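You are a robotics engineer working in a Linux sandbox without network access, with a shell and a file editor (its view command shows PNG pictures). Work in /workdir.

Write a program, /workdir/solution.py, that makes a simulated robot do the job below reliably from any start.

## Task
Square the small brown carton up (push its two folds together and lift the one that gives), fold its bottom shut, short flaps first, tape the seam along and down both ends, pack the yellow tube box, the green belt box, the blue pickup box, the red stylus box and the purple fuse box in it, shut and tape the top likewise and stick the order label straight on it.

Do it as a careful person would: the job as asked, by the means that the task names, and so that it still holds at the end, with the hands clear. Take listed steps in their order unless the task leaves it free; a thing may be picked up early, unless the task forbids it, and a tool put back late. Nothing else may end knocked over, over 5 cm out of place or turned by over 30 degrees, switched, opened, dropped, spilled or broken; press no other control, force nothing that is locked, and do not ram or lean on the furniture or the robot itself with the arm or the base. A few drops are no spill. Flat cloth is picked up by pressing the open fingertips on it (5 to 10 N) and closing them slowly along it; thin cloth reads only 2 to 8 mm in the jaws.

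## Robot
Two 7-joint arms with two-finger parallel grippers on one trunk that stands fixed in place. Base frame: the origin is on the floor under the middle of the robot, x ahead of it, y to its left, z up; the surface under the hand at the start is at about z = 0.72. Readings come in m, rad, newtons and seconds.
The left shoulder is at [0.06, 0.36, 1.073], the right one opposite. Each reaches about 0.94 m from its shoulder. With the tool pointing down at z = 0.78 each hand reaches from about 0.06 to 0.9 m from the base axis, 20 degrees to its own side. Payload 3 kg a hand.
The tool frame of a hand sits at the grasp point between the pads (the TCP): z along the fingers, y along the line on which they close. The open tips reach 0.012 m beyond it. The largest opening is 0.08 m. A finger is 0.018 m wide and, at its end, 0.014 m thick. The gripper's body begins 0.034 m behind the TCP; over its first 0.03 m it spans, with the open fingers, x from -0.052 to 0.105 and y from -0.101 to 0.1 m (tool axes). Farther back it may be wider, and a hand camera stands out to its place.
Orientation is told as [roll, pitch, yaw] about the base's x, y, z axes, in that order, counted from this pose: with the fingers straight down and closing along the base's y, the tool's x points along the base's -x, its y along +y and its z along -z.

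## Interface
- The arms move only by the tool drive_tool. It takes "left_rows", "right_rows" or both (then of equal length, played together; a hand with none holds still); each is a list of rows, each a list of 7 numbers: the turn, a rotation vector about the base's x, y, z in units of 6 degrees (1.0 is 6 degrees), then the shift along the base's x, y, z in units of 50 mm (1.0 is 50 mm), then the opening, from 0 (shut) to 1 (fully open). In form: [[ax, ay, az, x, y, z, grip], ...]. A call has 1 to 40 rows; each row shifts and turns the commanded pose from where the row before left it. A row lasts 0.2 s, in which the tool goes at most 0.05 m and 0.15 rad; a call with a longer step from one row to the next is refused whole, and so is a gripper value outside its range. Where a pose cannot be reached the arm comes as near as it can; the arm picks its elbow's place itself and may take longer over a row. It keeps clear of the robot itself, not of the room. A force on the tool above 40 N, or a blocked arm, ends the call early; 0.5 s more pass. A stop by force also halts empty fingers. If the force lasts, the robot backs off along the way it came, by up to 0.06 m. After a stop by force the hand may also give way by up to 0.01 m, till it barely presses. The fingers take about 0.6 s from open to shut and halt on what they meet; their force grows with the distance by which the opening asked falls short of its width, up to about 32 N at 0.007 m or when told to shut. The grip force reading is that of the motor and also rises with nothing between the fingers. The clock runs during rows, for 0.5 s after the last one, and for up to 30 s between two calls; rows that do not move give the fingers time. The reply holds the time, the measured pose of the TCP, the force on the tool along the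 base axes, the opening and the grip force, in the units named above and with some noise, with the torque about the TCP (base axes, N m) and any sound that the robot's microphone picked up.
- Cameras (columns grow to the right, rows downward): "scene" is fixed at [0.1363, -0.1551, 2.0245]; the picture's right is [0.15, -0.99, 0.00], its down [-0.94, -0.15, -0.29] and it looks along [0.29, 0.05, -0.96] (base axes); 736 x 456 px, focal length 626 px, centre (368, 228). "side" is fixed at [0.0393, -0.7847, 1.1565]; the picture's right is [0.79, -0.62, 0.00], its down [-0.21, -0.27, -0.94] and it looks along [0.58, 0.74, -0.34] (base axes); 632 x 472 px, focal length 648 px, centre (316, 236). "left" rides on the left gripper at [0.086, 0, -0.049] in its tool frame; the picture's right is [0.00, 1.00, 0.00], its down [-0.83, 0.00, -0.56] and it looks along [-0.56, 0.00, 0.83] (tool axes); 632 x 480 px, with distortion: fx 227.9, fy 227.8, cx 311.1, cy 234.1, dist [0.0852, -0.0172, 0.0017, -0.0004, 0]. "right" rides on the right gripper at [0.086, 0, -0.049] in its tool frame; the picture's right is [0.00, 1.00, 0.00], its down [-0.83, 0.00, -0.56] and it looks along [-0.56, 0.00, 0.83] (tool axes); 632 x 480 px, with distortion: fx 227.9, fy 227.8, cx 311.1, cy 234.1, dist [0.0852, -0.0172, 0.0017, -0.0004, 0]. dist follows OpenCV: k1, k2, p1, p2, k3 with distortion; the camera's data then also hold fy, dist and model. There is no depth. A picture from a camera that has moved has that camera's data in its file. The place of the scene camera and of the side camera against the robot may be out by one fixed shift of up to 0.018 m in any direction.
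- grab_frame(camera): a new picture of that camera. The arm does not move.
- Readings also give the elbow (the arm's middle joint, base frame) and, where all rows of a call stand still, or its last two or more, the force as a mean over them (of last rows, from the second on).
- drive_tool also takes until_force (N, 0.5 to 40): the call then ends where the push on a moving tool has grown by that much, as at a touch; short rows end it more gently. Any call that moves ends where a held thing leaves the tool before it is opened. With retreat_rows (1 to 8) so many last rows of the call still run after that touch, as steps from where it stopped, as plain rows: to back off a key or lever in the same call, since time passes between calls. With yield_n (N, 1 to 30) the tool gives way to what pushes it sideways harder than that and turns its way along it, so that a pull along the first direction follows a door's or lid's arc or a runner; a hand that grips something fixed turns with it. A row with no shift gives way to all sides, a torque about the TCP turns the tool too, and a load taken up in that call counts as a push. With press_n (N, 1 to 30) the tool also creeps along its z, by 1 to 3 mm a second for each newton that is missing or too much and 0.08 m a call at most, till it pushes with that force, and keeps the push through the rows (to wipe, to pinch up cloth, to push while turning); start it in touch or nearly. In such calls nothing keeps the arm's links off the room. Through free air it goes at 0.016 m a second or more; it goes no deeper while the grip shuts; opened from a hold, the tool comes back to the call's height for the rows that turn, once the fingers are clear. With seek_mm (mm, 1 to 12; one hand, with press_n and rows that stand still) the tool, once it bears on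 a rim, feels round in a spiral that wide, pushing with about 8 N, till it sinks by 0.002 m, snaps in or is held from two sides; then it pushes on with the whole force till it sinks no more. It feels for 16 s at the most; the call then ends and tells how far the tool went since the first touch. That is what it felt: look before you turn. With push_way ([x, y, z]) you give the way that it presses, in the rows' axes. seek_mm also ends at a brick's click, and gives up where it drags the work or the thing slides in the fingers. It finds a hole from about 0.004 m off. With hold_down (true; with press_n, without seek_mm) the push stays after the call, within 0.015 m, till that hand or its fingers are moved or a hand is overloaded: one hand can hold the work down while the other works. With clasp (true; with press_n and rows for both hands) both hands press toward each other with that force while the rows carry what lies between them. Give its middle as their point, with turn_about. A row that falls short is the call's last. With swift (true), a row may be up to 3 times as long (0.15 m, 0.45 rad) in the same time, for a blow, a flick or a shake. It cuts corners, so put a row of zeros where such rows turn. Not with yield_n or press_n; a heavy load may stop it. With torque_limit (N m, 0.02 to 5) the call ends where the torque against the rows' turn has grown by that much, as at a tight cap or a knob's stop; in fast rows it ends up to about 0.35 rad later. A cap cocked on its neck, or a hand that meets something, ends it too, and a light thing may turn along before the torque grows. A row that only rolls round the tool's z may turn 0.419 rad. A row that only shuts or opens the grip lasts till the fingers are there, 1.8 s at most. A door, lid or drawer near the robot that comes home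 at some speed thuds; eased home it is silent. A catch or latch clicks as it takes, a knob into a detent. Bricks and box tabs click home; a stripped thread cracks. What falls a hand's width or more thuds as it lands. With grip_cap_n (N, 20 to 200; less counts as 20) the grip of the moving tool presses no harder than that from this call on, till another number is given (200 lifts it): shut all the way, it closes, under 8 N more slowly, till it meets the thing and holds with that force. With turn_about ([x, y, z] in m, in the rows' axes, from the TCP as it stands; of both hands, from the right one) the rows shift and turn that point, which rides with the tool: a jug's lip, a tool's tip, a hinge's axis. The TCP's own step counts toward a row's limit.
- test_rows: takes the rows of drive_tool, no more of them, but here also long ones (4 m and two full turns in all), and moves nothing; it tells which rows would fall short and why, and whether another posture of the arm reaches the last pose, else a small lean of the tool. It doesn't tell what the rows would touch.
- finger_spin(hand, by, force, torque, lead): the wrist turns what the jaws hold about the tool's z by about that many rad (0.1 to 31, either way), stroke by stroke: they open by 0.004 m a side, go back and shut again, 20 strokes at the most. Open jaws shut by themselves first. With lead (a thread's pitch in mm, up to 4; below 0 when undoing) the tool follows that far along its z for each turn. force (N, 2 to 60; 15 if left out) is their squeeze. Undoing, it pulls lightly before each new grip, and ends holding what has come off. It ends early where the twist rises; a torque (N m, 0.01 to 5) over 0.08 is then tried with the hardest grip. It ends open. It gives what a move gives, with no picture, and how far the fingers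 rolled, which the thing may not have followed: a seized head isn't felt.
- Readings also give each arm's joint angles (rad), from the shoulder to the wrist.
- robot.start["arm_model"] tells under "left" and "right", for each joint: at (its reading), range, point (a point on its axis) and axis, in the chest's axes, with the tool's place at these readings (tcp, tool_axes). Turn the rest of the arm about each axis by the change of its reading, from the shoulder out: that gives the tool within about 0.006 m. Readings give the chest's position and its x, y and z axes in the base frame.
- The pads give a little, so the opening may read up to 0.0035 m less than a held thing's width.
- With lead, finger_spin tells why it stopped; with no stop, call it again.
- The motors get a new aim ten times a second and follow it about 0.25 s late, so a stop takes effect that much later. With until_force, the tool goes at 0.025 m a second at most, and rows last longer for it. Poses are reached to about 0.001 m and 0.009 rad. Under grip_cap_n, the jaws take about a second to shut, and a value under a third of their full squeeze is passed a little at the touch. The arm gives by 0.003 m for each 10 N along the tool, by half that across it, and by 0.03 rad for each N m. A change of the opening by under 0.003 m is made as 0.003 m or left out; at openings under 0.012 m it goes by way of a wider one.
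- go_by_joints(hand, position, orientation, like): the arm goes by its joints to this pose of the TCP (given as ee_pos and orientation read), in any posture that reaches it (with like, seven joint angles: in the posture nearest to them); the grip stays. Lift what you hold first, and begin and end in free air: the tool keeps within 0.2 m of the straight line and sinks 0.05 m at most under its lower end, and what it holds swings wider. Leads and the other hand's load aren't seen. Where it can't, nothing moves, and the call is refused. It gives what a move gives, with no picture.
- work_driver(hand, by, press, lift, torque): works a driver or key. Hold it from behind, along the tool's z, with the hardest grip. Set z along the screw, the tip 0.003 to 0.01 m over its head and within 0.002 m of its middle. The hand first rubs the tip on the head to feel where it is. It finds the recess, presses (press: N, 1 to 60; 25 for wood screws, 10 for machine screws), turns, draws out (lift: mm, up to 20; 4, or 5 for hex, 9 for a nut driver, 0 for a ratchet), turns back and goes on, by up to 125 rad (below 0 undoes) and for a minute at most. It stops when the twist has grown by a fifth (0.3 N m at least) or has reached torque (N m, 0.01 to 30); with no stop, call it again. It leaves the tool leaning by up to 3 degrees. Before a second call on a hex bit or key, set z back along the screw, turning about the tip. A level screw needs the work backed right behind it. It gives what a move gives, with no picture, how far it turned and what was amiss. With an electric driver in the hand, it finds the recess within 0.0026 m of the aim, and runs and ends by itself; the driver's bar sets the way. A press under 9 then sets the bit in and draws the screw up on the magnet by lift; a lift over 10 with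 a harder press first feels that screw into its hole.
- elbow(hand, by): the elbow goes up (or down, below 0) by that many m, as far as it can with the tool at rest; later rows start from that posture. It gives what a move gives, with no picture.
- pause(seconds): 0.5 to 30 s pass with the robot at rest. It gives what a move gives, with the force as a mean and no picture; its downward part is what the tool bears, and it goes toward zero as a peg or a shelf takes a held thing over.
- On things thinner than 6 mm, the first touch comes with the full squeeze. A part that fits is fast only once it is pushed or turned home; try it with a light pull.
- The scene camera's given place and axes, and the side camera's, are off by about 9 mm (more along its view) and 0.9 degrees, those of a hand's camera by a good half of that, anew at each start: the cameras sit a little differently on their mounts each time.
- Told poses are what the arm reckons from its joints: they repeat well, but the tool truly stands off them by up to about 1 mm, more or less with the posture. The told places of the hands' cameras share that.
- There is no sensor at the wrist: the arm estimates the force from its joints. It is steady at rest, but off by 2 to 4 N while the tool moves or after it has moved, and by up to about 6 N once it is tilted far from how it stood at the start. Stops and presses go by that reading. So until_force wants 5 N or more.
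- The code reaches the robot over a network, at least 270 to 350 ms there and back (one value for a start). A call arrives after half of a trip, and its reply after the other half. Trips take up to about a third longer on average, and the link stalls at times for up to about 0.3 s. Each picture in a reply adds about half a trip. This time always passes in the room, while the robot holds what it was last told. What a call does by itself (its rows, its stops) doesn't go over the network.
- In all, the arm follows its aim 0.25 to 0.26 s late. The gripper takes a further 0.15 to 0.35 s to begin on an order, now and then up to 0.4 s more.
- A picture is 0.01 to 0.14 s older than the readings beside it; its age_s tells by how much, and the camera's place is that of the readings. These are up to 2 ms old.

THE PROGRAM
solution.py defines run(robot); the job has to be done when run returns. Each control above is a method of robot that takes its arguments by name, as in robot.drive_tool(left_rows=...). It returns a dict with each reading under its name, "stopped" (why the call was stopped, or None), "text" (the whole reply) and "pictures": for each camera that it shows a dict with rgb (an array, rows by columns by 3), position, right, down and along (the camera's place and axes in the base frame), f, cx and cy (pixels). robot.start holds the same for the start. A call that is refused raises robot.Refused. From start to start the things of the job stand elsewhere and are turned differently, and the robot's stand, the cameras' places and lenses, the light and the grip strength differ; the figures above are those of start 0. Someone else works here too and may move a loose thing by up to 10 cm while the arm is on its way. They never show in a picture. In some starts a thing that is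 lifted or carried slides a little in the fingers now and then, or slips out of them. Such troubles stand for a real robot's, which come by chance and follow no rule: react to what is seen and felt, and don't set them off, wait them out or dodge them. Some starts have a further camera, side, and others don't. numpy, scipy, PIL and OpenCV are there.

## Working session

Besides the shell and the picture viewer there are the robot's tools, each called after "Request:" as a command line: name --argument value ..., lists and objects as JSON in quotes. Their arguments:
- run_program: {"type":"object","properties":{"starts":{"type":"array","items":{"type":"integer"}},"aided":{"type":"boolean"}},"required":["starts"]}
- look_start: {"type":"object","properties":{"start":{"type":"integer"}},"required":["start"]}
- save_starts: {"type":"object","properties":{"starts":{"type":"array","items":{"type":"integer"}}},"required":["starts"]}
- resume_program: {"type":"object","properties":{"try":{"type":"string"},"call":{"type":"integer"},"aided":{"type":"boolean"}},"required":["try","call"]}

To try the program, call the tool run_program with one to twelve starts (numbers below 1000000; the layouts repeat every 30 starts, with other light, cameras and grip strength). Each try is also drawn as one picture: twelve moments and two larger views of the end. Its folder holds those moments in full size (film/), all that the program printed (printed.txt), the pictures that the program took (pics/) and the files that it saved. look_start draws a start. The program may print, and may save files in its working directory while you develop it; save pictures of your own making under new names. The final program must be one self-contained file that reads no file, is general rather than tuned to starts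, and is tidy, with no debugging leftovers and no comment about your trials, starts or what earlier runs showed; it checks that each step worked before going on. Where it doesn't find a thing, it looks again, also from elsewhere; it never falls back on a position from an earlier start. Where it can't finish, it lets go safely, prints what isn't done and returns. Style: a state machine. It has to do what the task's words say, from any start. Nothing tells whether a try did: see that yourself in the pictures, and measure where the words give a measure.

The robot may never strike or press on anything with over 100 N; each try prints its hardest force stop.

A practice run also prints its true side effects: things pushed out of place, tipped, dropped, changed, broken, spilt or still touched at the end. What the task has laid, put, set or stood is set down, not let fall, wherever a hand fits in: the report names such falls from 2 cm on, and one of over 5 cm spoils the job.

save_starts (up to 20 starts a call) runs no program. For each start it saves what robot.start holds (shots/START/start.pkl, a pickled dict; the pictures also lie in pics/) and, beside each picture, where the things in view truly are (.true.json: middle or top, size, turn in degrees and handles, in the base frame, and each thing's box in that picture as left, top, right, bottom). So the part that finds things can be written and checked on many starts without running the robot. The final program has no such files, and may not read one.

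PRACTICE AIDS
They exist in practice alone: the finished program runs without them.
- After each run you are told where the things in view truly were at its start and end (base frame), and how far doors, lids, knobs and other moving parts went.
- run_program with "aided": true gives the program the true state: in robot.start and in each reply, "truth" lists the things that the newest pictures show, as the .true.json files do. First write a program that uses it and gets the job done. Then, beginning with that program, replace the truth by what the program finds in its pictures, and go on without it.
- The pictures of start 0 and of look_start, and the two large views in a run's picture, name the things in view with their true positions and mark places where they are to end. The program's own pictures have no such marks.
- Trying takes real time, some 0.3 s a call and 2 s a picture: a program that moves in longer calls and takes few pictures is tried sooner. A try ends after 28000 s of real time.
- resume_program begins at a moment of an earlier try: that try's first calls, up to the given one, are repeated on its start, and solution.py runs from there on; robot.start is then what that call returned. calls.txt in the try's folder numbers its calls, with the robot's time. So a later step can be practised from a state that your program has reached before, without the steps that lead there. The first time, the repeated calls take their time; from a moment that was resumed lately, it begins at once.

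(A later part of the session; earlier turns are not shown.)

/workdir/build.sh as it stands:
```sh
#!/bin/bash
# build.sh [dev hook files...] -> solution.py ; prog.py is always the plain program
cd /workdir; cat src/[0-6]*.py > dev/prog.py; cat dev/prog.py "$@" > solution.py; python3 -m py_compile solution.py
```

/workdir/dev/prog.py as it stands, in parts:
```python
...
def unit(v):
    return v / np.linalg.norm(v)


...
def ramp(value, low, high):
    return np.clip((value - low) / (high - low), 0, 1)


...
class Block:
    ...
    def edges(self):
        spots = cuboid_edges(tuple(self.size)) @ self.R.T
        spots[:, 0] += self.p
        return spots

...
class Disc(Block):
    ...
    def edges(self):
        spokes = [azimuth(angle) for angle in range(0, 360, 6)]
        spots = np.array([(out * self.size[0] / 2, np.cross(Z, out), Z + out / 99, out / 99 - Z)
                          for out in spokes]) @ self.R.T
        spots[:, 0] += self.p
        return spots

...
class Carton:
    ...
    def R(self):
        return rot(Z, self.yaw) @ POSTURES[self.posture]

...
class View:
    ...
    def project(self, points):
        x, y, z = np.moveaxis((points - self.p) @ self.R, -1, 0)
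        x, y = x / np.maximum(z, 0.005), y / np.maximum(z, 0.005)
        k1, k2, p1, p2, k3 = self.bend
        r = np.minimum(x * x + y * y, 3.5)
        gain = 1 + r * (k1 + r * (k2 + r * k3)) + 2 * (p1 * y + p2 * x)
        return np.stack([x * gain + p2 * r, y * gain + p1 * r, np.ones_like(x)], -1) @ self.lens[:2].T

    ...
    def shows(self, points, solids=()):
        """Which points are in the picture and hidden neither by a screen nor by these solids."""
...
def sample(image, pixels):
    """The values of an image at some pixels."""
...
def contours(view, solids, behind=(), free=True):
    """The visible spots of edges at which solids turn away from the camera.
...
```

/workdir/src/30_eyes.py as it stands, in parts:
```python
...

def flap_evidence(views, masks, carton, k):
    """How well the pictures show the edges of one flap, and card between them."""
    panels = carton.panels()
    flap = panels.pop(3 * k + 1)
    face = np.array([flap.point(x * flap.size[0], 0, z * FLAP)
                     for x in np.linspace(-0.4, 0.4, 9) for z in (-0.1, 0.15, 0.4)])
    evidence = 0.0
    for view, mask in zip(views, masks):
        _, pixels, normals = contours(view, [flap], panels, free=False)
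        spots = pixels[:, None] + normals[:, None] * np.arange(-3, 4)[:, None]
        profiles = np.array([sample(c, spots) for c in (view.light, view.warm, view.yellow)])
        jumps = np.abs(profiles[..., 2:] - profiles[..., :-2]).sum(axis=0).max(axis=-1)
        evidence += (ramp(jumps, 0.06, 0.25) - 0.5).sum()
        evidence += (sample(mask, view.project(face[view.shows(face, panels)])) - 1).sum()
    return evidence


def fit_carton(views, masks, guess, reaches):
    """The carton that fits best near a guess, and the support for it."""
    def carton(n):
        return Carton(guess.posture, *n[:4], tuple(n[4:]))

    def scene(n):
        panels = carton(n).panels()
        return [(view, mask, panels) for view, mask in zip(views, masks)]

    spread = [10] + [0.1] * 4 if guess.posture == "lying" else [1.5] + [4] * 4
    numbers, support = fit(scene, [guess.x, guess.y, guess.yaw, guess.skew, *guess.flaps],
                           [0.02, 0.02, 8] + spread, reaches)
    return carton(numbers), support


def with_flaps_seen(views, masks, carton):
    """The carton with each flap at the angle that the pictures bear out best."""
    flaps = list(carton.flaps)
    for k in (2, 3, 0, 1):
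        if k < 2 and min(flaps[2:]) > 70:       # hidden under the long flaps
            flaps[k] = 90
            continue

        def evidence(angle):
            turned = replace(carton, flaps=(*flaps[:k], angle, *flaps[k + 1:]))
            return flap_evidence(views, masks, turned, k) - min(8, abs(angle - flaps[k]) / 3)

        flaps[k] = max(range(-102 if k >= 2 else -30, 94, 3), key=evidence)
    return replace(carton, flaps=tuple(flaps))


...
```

View /workdir/v/a.png

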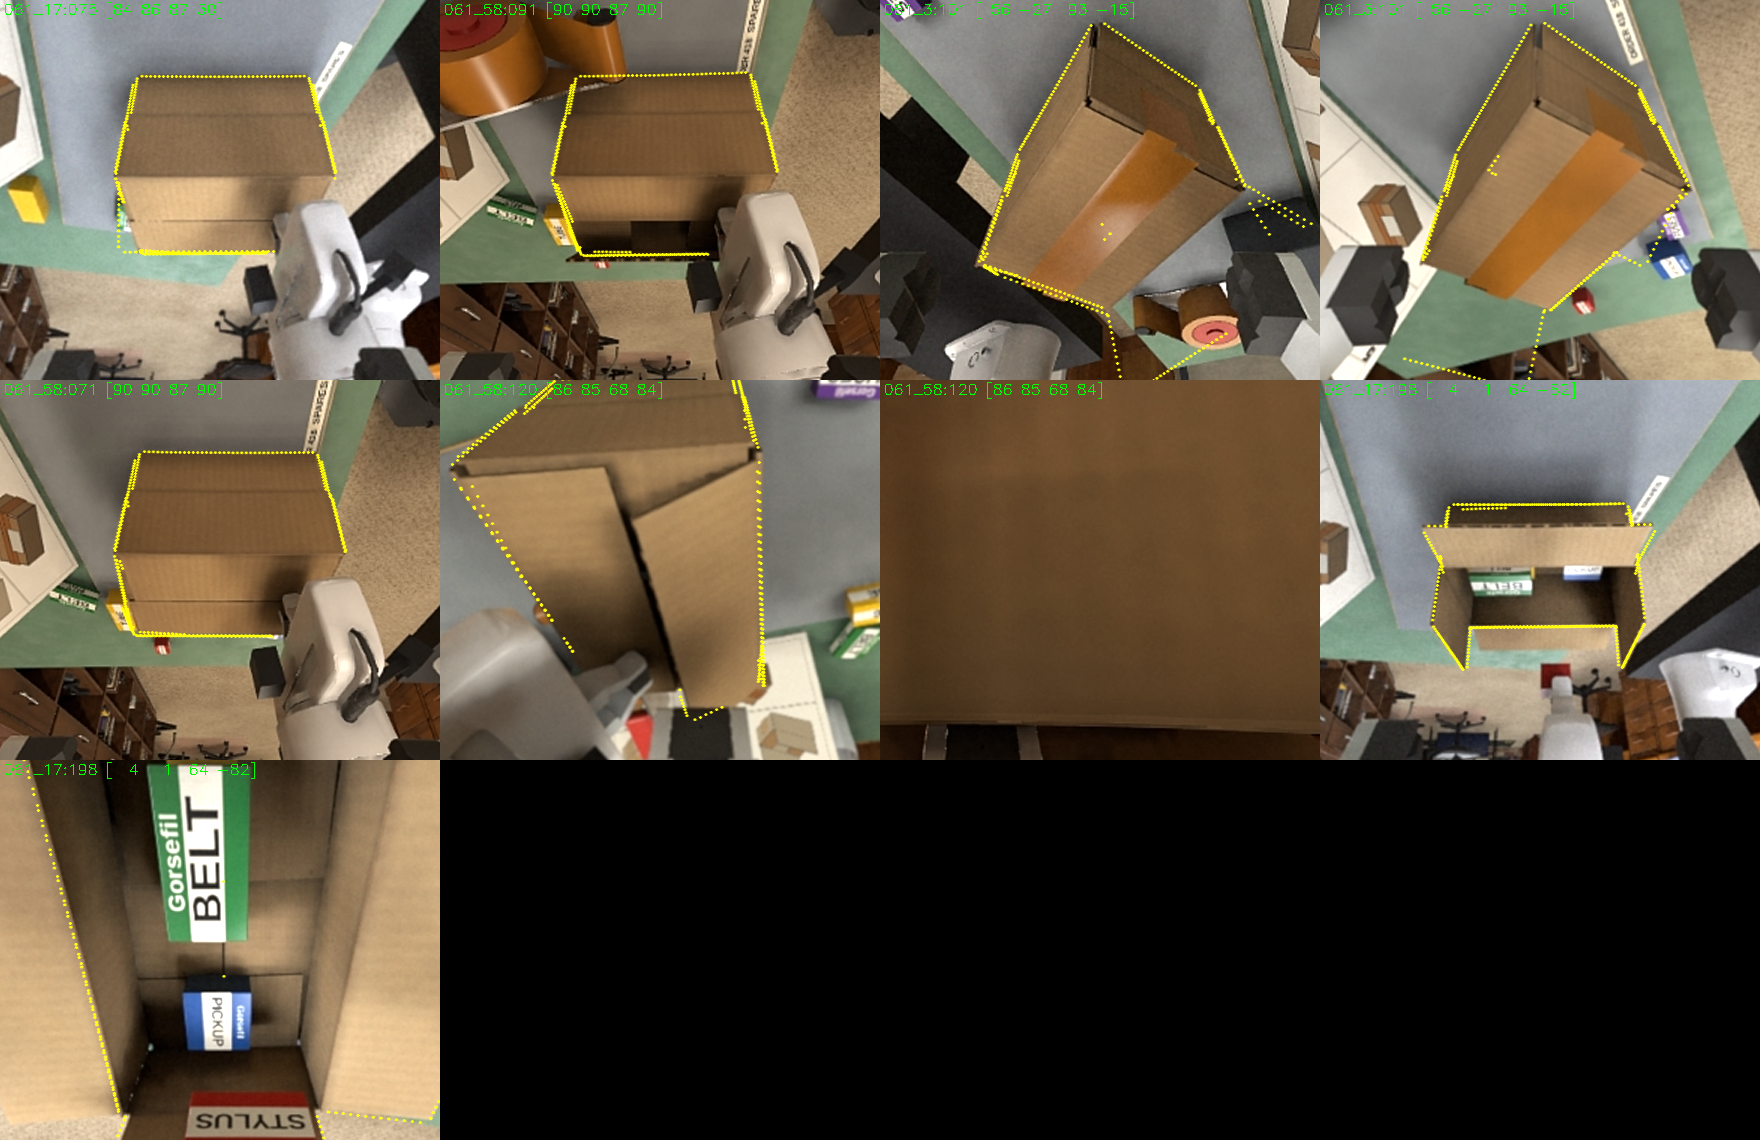

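```bash
cd /workdir; python3 - <<'E'
p='src/30_eyes.py'; s=open(p).read()
a=s.index('def flap_evidence'); b=s.index('def fit_carton')
s=s[:a]+'''def flap_evidence(views, masks, carton):
    """How well the pictures show the edges of the flaps in work, and card between those edges."""
    panels = carton.panels()
    flaps, walls = panels[1::3], panels[::3]
    grid = np.array(list(itertools.product(np.linspace(-0.42, 0.42, 10), [0], (-0.1, 0.15, 0.4))))
    faces = np.vstack([flap.p + (grid * flap.size) @ flap.R.T for flap in flaps])
    level = np.repeat(np.abs(carton.flaps) > 70, len(grid))
    evidence = 0.0
    for view, mask in zip(views, masks):
        _, pixels, normals = contours(view, flaps, walls, free=False)
        spots = pixels[:, None] + normals[:, None] * np.arange(-3, 4)[:, None]
        profiles = np.array([sample(c, spots) for c in (view.light, view.warm, view.yellow)])
        jumps = np.abs(profiles[..., 2:] - profiles[..., :-2]).sum(axis=0).max(axis=-1)
        evidence += (ramp(jumps, 0.06, 0.25) * sample(mask, spots[:, 0]) - 0.6).sum()
        shown = view.shows(faces + unit(view.p - carton.middle) * 0.008, flaps + walls)
        pixels = view.project(faces[shown])
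        light = sample(view.light, pixels)
        dark = level[shown] * ramp(light.max(initial=0) - light, 0.9, 1.4)
        evidence += (sample(mask, pixels) - 1 - dark).sum()
    return evidence


'''+s[b:]
s=s.replace("flap_evidence(views, masks, turned, k) - min(8, abs(angle - flaps[k]) / 3)","flap_evidence(views, masks, turned) - min(10, abs(angle - flaps[k]) / 3)")
s=s.replace("range(-102 if k >= 2 else -30, 94, 3)","range(-102 if k >= 2 else -30, 91, 4)")
open(p,'w').write(s)
E
./build.sh; export OMP_NUM_THREADS=1; time python3 dev/v_cart.py 061 057 | grep -v '^(' 
```

```text
061_17:170 pack upr upr sk-2 [  1   0 -83 -83] s0.54 [ -2  -1   0  -1   3   0 150   1] off 0
061_17:198 pack upr upr sk-2 [  1   0 -83 -83] s0.54 [  0   0   0   0   2   1 149   1] off 0
061_17:276 inspect_ upr upr sk-2 [90 90 90 90] s0.75 [ -1   0   0   0  -1  -4 -11 -11] off 1
061_3:279 fold_lon upr upr sk-3 [90 90 10 90] s0.46 [ 0 -1 -1  0  0  0  0  1] off 19
061_4:271 inspect_ upr upr sk-3 [90 90 90 90] s0.74 [  0   0   0  -1  -2  -2 -14  -6] off 1
061_58:071 fold_lon inv inv sk3 [90 90 90 90] s0.84 [ 4  1 -1  3  0  0 -4  0] off 1
061_58:084 assess inv inv sk2 [88 88 53 53] s0.66 [ 0  1 -1  0 -6 -6  8  9] off 2
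061_58:091 fold_lon inv inv sk3 [90 90 53 90] s0.73 [  0   1   0  -1 -19   0   3   0] off 11
061_58:097 assess inv inv sk3 [89 89 52 53] s0.66 [ 1  0 -2  0 -7 -7  6  9] off 20
061_58:104 fold_lon inv inv sk3 [90 90 90 90] s0.73 [ 0  3 -1 -1  0 -1 -1  0] off 12
061_58:114 assess inv inv sk2 [88 88 53 53] s0.68 [ 0  0 -1  0  1 -6 10 10] off 8
061_58:120 fold_lon inv inv sk3 [90 89 53 87] s0.59 [ 1  2  1  1 -3  1  1 -2] off 11
057_3:231 assess upr upr sk-3 [88 88 32 32] s0.08 [29 39 48  0  2  2 50 22] off 83
057_6:025 assess lyi lyi sk2 [0 0 0 0] s0.03 [ 1 23  0 89  0  0  0  0] off 23
14 bad of 167 time 0.9
real	1m26.290s
user	2m25.390s
sys	0m1.490s
```

```bash
cd /workdir; wc -l src/*.py dev/*.py; cat build.sh; cat src/00_head.py
```

```text
   137 src/00_head.py
   195 src/10_arms.py
   108 src/20_things.py
   131 src/25_fit.py
   192 src/30_eyes.py
   119 src/40_grasps.py
   198 src/50_paths.py
   597 src/60_job.py
    67 dev/bk.py
    39 dev/body.py
    32 dev/cam.py
     9 dev/data.py
    92 dev/h_log.py
     1 dev/h_opt.py
    71 dev/h_rehearse.py
     2 dev/h_resume.py
    26 dev/h_t1.py
    51 dev/h_truth.py
    47 dev/kin.py
   391 dev/lib.py
    13 dev/near.py
    31 dev/near2.py
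  1677 dev/prog.py
     8 dev/resume.py
     7 dev/truth.py
     7 dev/v_cal.py
    23 dev/v_cart.py
     9 dev/v_show.py
    39 dev/vis.py
    18 dev/wdet.py
    87 dev/wsearch.py
    20 dev/wshow.py
  4444 total
#!/bin/bash
# build.sh [dev hook files...] -> solution.py ; prog.py is always the plain program
cd /workdir; cat src/[0-6]*.py > dev/prog.py; cat dev/prog.py "$@" > solution.py; python3 -m py_compile solution.py
"""Erect, pack, tape and label a small carton with two arms.

The job is a state machine. After each action both hand cameras look at the carton, a model of it
is fitted to the pictures, and what is seen decides the next state. Lengths are in metres, angles
in degrees, and places in the robot's base frame unless told otherwise.
"""
import functools
import itertools
import math
from collections import Counter
from dataclasses import dataclass, replace

import cv2
import numpy as np
from scipy.spatial.transform import Rotation

HANDS = ("left", "right")
X, Y, Z = np.eye(3)
TABLE_TOP, BOARD_TOP = 0.72, 0.73


# ------------------------------------------------------------------------------------ geometry

def vec(*values):
    return np.array(values, float)


def unit(v):
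    return v / np.linalg.norm(v)


def sincos(angle):
    return math.sin(math.radians(angle)), math.cos(math.radians(angle))


def azimuth(angle):
    """The level unit vector at this angle from the base's x axis."""
    s, c = sincos(angle)
    return vec(c, s, 0)


def bearing(v):
    """The angle of a vector about the vertical."""
    return math.degrees(math.atan2(v[1], v[0]))


def wrap(angle, period=360):
    return (angle + period / 2) % period - period / 2


def turn(rotvec):
    """The matrix of a rotation vector in radians."""
    return cv2.Rodrigues(np.asarray(rotvec, float))[0]


def rot(axis, angle):
    return turn(unit(axis) * math.radians(angle))


def rotvec(R):
    return Rotation.from_matrix(R).as_rotvec()


def frame(z, x):
    """Right-handed axes with this z, and with x as near as can be to the one given."""
    z = unit(z)
    x = unit(x - z * (x @ z))
    return np.column_stack([x, np.cross(z, x), z])


def ramp(value, low, high):
    return np.clip((value - low) / (high - low), 0, 1)


CORNERS = np.array(list(itertools.product((-1, 1), repeat=3)), float)


@functools.lru_cache(maxsize=None)
def cuboid_edges(size):
    """Spots along the edges of a cuboid, each with its tangent and the normals of its two faces."""
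    spots = []
    for k, s, t in itertools.product(range(3), (-1, 1), (-1, 1)):
        along, first, second = np.roll(np.eye(3), -k, axis=0) * vec(1, s, t)[:, None]
        count = min(40, int(size[k] / 0.005))
        spots += [((first + second + along * share) * size / 2, along, first, second)
                  for share in np.linspace(-1, 1, count + 2)[1:-1]]
    return np.array(spots)


@dataclass
class Block:
    """A cuboid, or just a frame: middle, axes (as columns) and edge lengths."""
    p: np.ndarray
    R: np.ndarray
    size: np.ndarray = None

    def point(self, x, y, z):
        return self.p + self.R @ vec(x, y, z)

    def part(self, middle, size):
        return Block(self.point(*middle), self.R, vec(*size))

    def corners(self):
        return self.p + (CORNERS * self.size / 2) @ self.R.T

    def edges(self):
        spots = cuboid_edges(tuple(self.size)) @ self.R.T
        spots[:, 0] += self.p
        return spots

    def distance(self, points):
        """Distance of each point from the surface, negative inside."""
        d = np.abs((points - self.p) @ self.R) - self.size / 2
        return np.linalg.norm(np.maximum(d, 0), axis=-1) + np.minimum(d.max(axis=-1), 0)

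    def entry(self, eye, points):
        """Where rays from an eye enter the block: 1 at their points, infinite if they miss it."""
        start, way = (eye - self.p) @ self.R, (points - eye) @ self.R + 1e-12
        near, far = (-self.size / 2 - start) / way, (self.size / 2 - start) / way
        enter, leave = np.minimum(near, far).max(axis=-1), np.maximum(near, far).min(axis=-1)
        return np.where((0 < enter) & (enter < leave), enter, np.inf)


class Disc(Block):
    """A flat round face in its frame's x-y plane, as wide as its block."""

    def edges(self):
        spokes = [azimuth(angle) for angle in range(0, 360, 6)]
        spots = np.array([(out * self.size[0] / 2, np.cross(Z, out), Z + out / 99, out / 99 - Z)
                          for out in spokes]) @ self.R.T
        spots[:, 0] += self.p
        return spots

    def entry(self, eye, points):
        return np.full(len(points), np.inf)
```

```bash
cd /workdir; cat src/20_things.py src/25_fit.py
```

```text
# -------------------------------------------------------------------------------------- things

LENGTH, WIDTH, HEIGHT = 0.2, 0.135, 0.086   # of the carton, between its creases
CARD, FLAP = 0.0035, 0.068
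LONG_HINGE, SHORT_HINGE = 0.069, 0.102      # the flaps' hinges, from the carton's middle
SHORT_DROP = 0.004                          # the short flaps hinge lower than the long ones

# How the carton's own axes (across the seam, along it, toward the end in work) lie at yaw 0.
POSTURES = {"lying": rot(Y, -90), "inverted": np.eye(3), "on end": rot(X, -90),
            "upright": np.eye(3)}


@dataclass
class Carton:
    """The carton as last seen. Flat, it is a lying carton with a skew of nearly 90 degrees.

    The flaps are those of the end in work, in the order near, far, left, right: 0 is straight
    up, 90 shut and -90 spread outward.
    """
    posture: str
    x: float
    y: float
    yaw: float
    skew: float = 0.0
    flaps: tuple = (0.0, 0.0, 0.0, 0.0)

    @property
    def R(self):
        return rot(Z, self.yaw) @ POSTURES[self.posture]

    @property
    def middle(self):
        above_board = {"lying": CARD + WIDTH / 2 * sincos(self.skew)[1],
                       "inverted": FLAP + HEIGHT / 2 + 0.0005,
                       "on end": LENGTH / 2 + CARD + 0.0005,
                       "upright": HEIGHT / 2 + 0.002}[self.posture]
        return vec(self.x, self.y, BOARD_TOP + above_board)

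    @property
    def left(self):
        return azimuth(self.yaw + (90 if self.posture == "lying" else 0))

    @property
    def near(self):
        return np.cross(Z, self.left)

    @property
    def rim(self):
        """Height of the long flaps' hinges while the carton stands."""
        return self.middle[2] + HEIGHT / 2

    def point(self, left=0.0, near=0.0, up=0.0):
        """A point counted from the middle of the rim."""
        return vec(self.x, self.y, self.rim + up) + self.left * left + self.near * near

    def panels(self):
        """Walls and flaps, as blocks."""
        s, c = sincos(self.skew)
        slant, middle, R = vec(c, -s, 0), self.middle, self.R
        below = 0.0 if self.posture in ("lying", "inverted") else 90.0
        blocks = []
        for k, angle in enumerate(self.flaps):
            side = 1 - 2 * (k % 2)
            if k < 2:
                crease, outward = Y * LENGTH / 2, np.cross(Z, slant)
                span, half_height = WIDTH, HEIGHT / 2 - SHORT_DROP
            else:
                crease, outward, span, half_height = slant * WIDTH / 2, X, LENGTH, HEIGHT / 2
            outward = outward * side
            wall, along = crease * side + outward * CARD / 2, np.cross(Z, outward)
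            blocks.append(Block(middle + R @ wall, R @ frame(Z, along),
                                vec(span + CARD, CARD, 2 * half_height)))
            for end, bend in ((1, angle), (-1, below)):
                s, c = sincos(bend)
                way = Z * end * c - outward * s
                centre = wall + Z * end * half_height + way * FLAP / 2
                blocks.append(Block(middle + R @ centre, R @ frame(way, along),
                                    vec(span - CARD, CARD, FLAP)))
        return blocks


@dataclass
class Item:
    """A box to pack and its place in the carton."""
    size: tuple         # along the seam, across it and upward when packed
    near: float         # its middle, along the seam
    left: float         # and across it
    base: float = 0.0   # height of the box that it lies on


ITEMS = {
    "yellow tube box": Item((0.085, 0.034, 0.034), -0.050, 0.008),
    "green belt box": Item((0.075, 0.045, 0.022), -0.050, 0.008, base=0.034),
    "blue pickup box": Item((0.048, 0.048, 0.034), 0.057, 0.004),
    "red stylus box": Item((0.030, 0.036, 0.026), 0.012, -0.012),
    "purple fuse box": Item((0.055, 0.030, 0.022), 0.057, 0.004, base=0.034),
}
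BOARD_SIZE = vec(0.33, 0.78, BOARD_TOP - TABLE_TOP)


def furniture(board):
    """The fixed things that a hand has to keep off, given the frame of the board's top."""
    return [Block(board.point(0, 0, -0.005), board.R, BOARD_SIZE),
            Block(board.point(0.2, 0, -0.03), board.R, vec(0.84, 1.3, 0.04)),            # table
            Block(board.point(0.101, -0.208, 0.0375), board.R, vec(0.118, 0.12, 0.075)),  # feeder
            Block(board.point(0.275, 0, 0.121), board.R @ rot(Y, 35), vec(0.012, 0.42, 0.32))]


# ------------------------------------------------------------------------- fitting to pictures

@dataclass
class View:
    """A picture from a hand's camera."""
    hand: str
    p: np.ndarray           # the camera's place
    R: np.ndarray           # its axes: right, down, along
    lens: np.ndarray        # its matrix
    bend: np.ndarray        # and its distortion
    light: np.ndarray       # log of the green channel
    warm: np.ndarray        # log of red over green; 0 on the grey board
    yellow: np.ndarray      # log of green over blue; 0 on the grey board
    screens: list           # blocks that hide what is behind them

    def corrected(self, mount=np.zeros(6), cast=np.zeros(2)):
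        """The view with an error of the camera's mount or a colour cast taken out."""
        view = replace(self, p=self.p + self.R @ mount[:3], R=self.R @ turn(mount[3:]))
        if cast.any():
            view.warm, view.yellow = self.warm - float(cast[0]), self.yellow - float(cast[1])
        return view

    def project(self, points):
        x, y, z = np.moveaxis((points - self.p) @ self.R, -1, 0)
        x, y = x / np.maximum(z, 0.005), y / np.maximum(z, 0.005)
        k1, k2, p1, p2, k3 = self.bend
        r = np.minimum(x * x + y * y, 3.5)
        gain = 1 + r * (k1 + r * (k2 + r * k3)) + 2 * (p1 * y + p2 * x)
        return np.stack([x * gain + p2 * r, y * gain + p1 * r, np.ones_like(x)], -1) @ self.lens[:2].T

    def ground(self, pixel, z):
        """The point at a height that a pixel shows."""
        x, y = cv2.undistortPoints(vec(*pixel).reshape(1, 1, 2), self.lens, self.bend).ravel()
        ray = self.R @ vec(x, y, 1)
        return self.p + ray * (z - self.p[2]) / min(ray[2], -0.05)

    def shows(self, points, solids=()):
        """Which points are in the picture and hidden neither by a screen nor by these solids."""
        pixels = self.project(points)
        shown = ((points - self.p) @ self.R[:, 2] > 0.015) & (pixels > 4).all(axis=-1)
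        shown &= (pixels < vec(*self.light.shape[::-1]) - 5).all(axis=-1)
        for block in [*self.screens, *solids]:
            shown &= block.entry(self.p, points) > 0.995
        return shown


def sample(image, pixels):
    """The values of an image at some pixels."""
    spots = np.clip(pixels, -1, 9999).astype(np.float32).reshape(-1, 2)
    width = 1000
    padded = np.resize(spots, (len(spots) // width + 1, width, 2))
    values = cv2.remap(image, padded, None, cv2.INTER_LINEAR, borderMode=cv2.BORDER_REPLICATE)
    return values.ravel()[:len(spots)].reshape(pixels.shape[:-1])


def edge_spots(solids):
    return np.vstack([solid.edges() for solid in solids])


def contours(view, solids, behind=(), free=True):
    """The visible spots of edges at which solids turn away from the camera.

    Returns their numbers, their pixels and their outward normals in the picture. If free, only
    those count that stand against the background and not against another solid.
    """
    points, tangents, first, second = edge_spots(solids).transpose(1, 0, 2)
    rays = points - view.p
    chosen = np.flatnonzero((rays * first).sum(1) * (rays * second).sum(1) < 0)
    points, tangents = points[chosen], tangents[chosen]
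    outward = np.cross(rays[chosen], tangents)
    outward *= (np.sign((outward * (first + second)[chosen]).sum(1))
                / np.linalg.norm(outward, axis=1))[:, None]
    beside = points + outward * (0.005 if free else 0.001)
    keep = view.shows(beside, () if free else [*solids, *behind])
    for solid in [*solids, *behind] * free:
        keep &= np.isinf(solid.entry(view.p, beside))
    pixels = view.project(points[keep])
    along = view.project(points[keep] + tangents[keep] * 0.0005) - pixels
    normals = along[:, ::-1] * vec(1, -1) / np.linalg.norm(along, axis=1, keepdims=True)
    side = np.sign((normals * (view.project(beside[keep]) - pixels)).sum(1))
    return chosen[keep], pixels, normals * side[:, None]


def steps(mask, pixels, normals, reach):
    """How far outward from each pixel a mask falls off most clearly, and by how much."""
    width = int(np.clip(reach // 3, 2, 6))
    offsets = np.arange(-reach - width - 1, reach + width + 2)
    profile = sample(mask, pixels[:, None] + normals[:, None] * offsets[:, None])
    inner = slice(width, len(offsets) - width)
    fall = sum(np.roll(profile, k, 1) - np.roll(profile, -k, 1)
               for k in range(1, width + 1))[:, inner] / width
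    offsets = offsets[inner]
    best = 1 + np.argmax((fall * np.exp(-(offsets / (1.5 * reach)) ** 2))[:, 1:-1], axis=1)
    before, peak, after = (fall[np.arange(len(best)), best + k] for k in (-1, 0, 1))
    shift = np.clip((after - before) / np.maximum(2 * (2 * peak - before - after), 1e-3), -1, 1)
    return offsets[best] + shift, np.maximum(peak, 0)


def fit(scene, start, spread, reaches=(24, 16, 10, 6, 4, 3, 2)):
    """Find the numbers for which the outlines of some solids lie on the borders of masks.

    scene(numbers) lists (view, mask, solids); spread tells how far each number may be from its
    start. Returns the numbers and the share of the outlines that the masks bear out.
    """
    start, spread = np.asarray(start, float), np.asarray(spread, float)
    change, support = np.zeros(len(start)), 0.0
    for reach in reaches:
        sights = scene(start + change * spread)
        found = [contours(view, solids) for view, _, solids in sights]
        offsets, weights = np.hstack([steps(mask, pixels, normals, reach) for (_, mask, _), (
            _, pixels, normals) in zip(sights, found)])
        if len(offsets) < 12:
            return start, 0.0

        def shifts(other):
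            return np.hstack([
                ((view.project(edge_spots(solids)[chosen, 0]) - pixels) * normals).sum(1)
                for (view, _, solids), (chosen, pixels, normals) in zip(scene(other), found)])

        slopes = np.column_stack([shifts(start + (change + nudge) * spread) / 0.01
                                  for nudge in np.eye(len(start)) * 0.01])
        step, scale = np.zeros(len(start)), max(0.7, reach / 4)
        for tolerance in (4 * scale, 2 * scale, scale, scale):
            trust = weights ** 2 / (1 + ((slopes @ step - offsets) / tolerance) ** 2) ** 2
            weighted = slopes.T * trust / (2 * scale) ** 2
            step = np.linalg.solve(weighted @ slopes + np.eye(len(start)), weighted @ offsets - change)
        change += step
        support = np.mean(ramp(weights, 0.1, 0.4) * ramp(np.abs(slopes @ step - offsets), 2.5, 1.2))
    return start + change * spread, support
```

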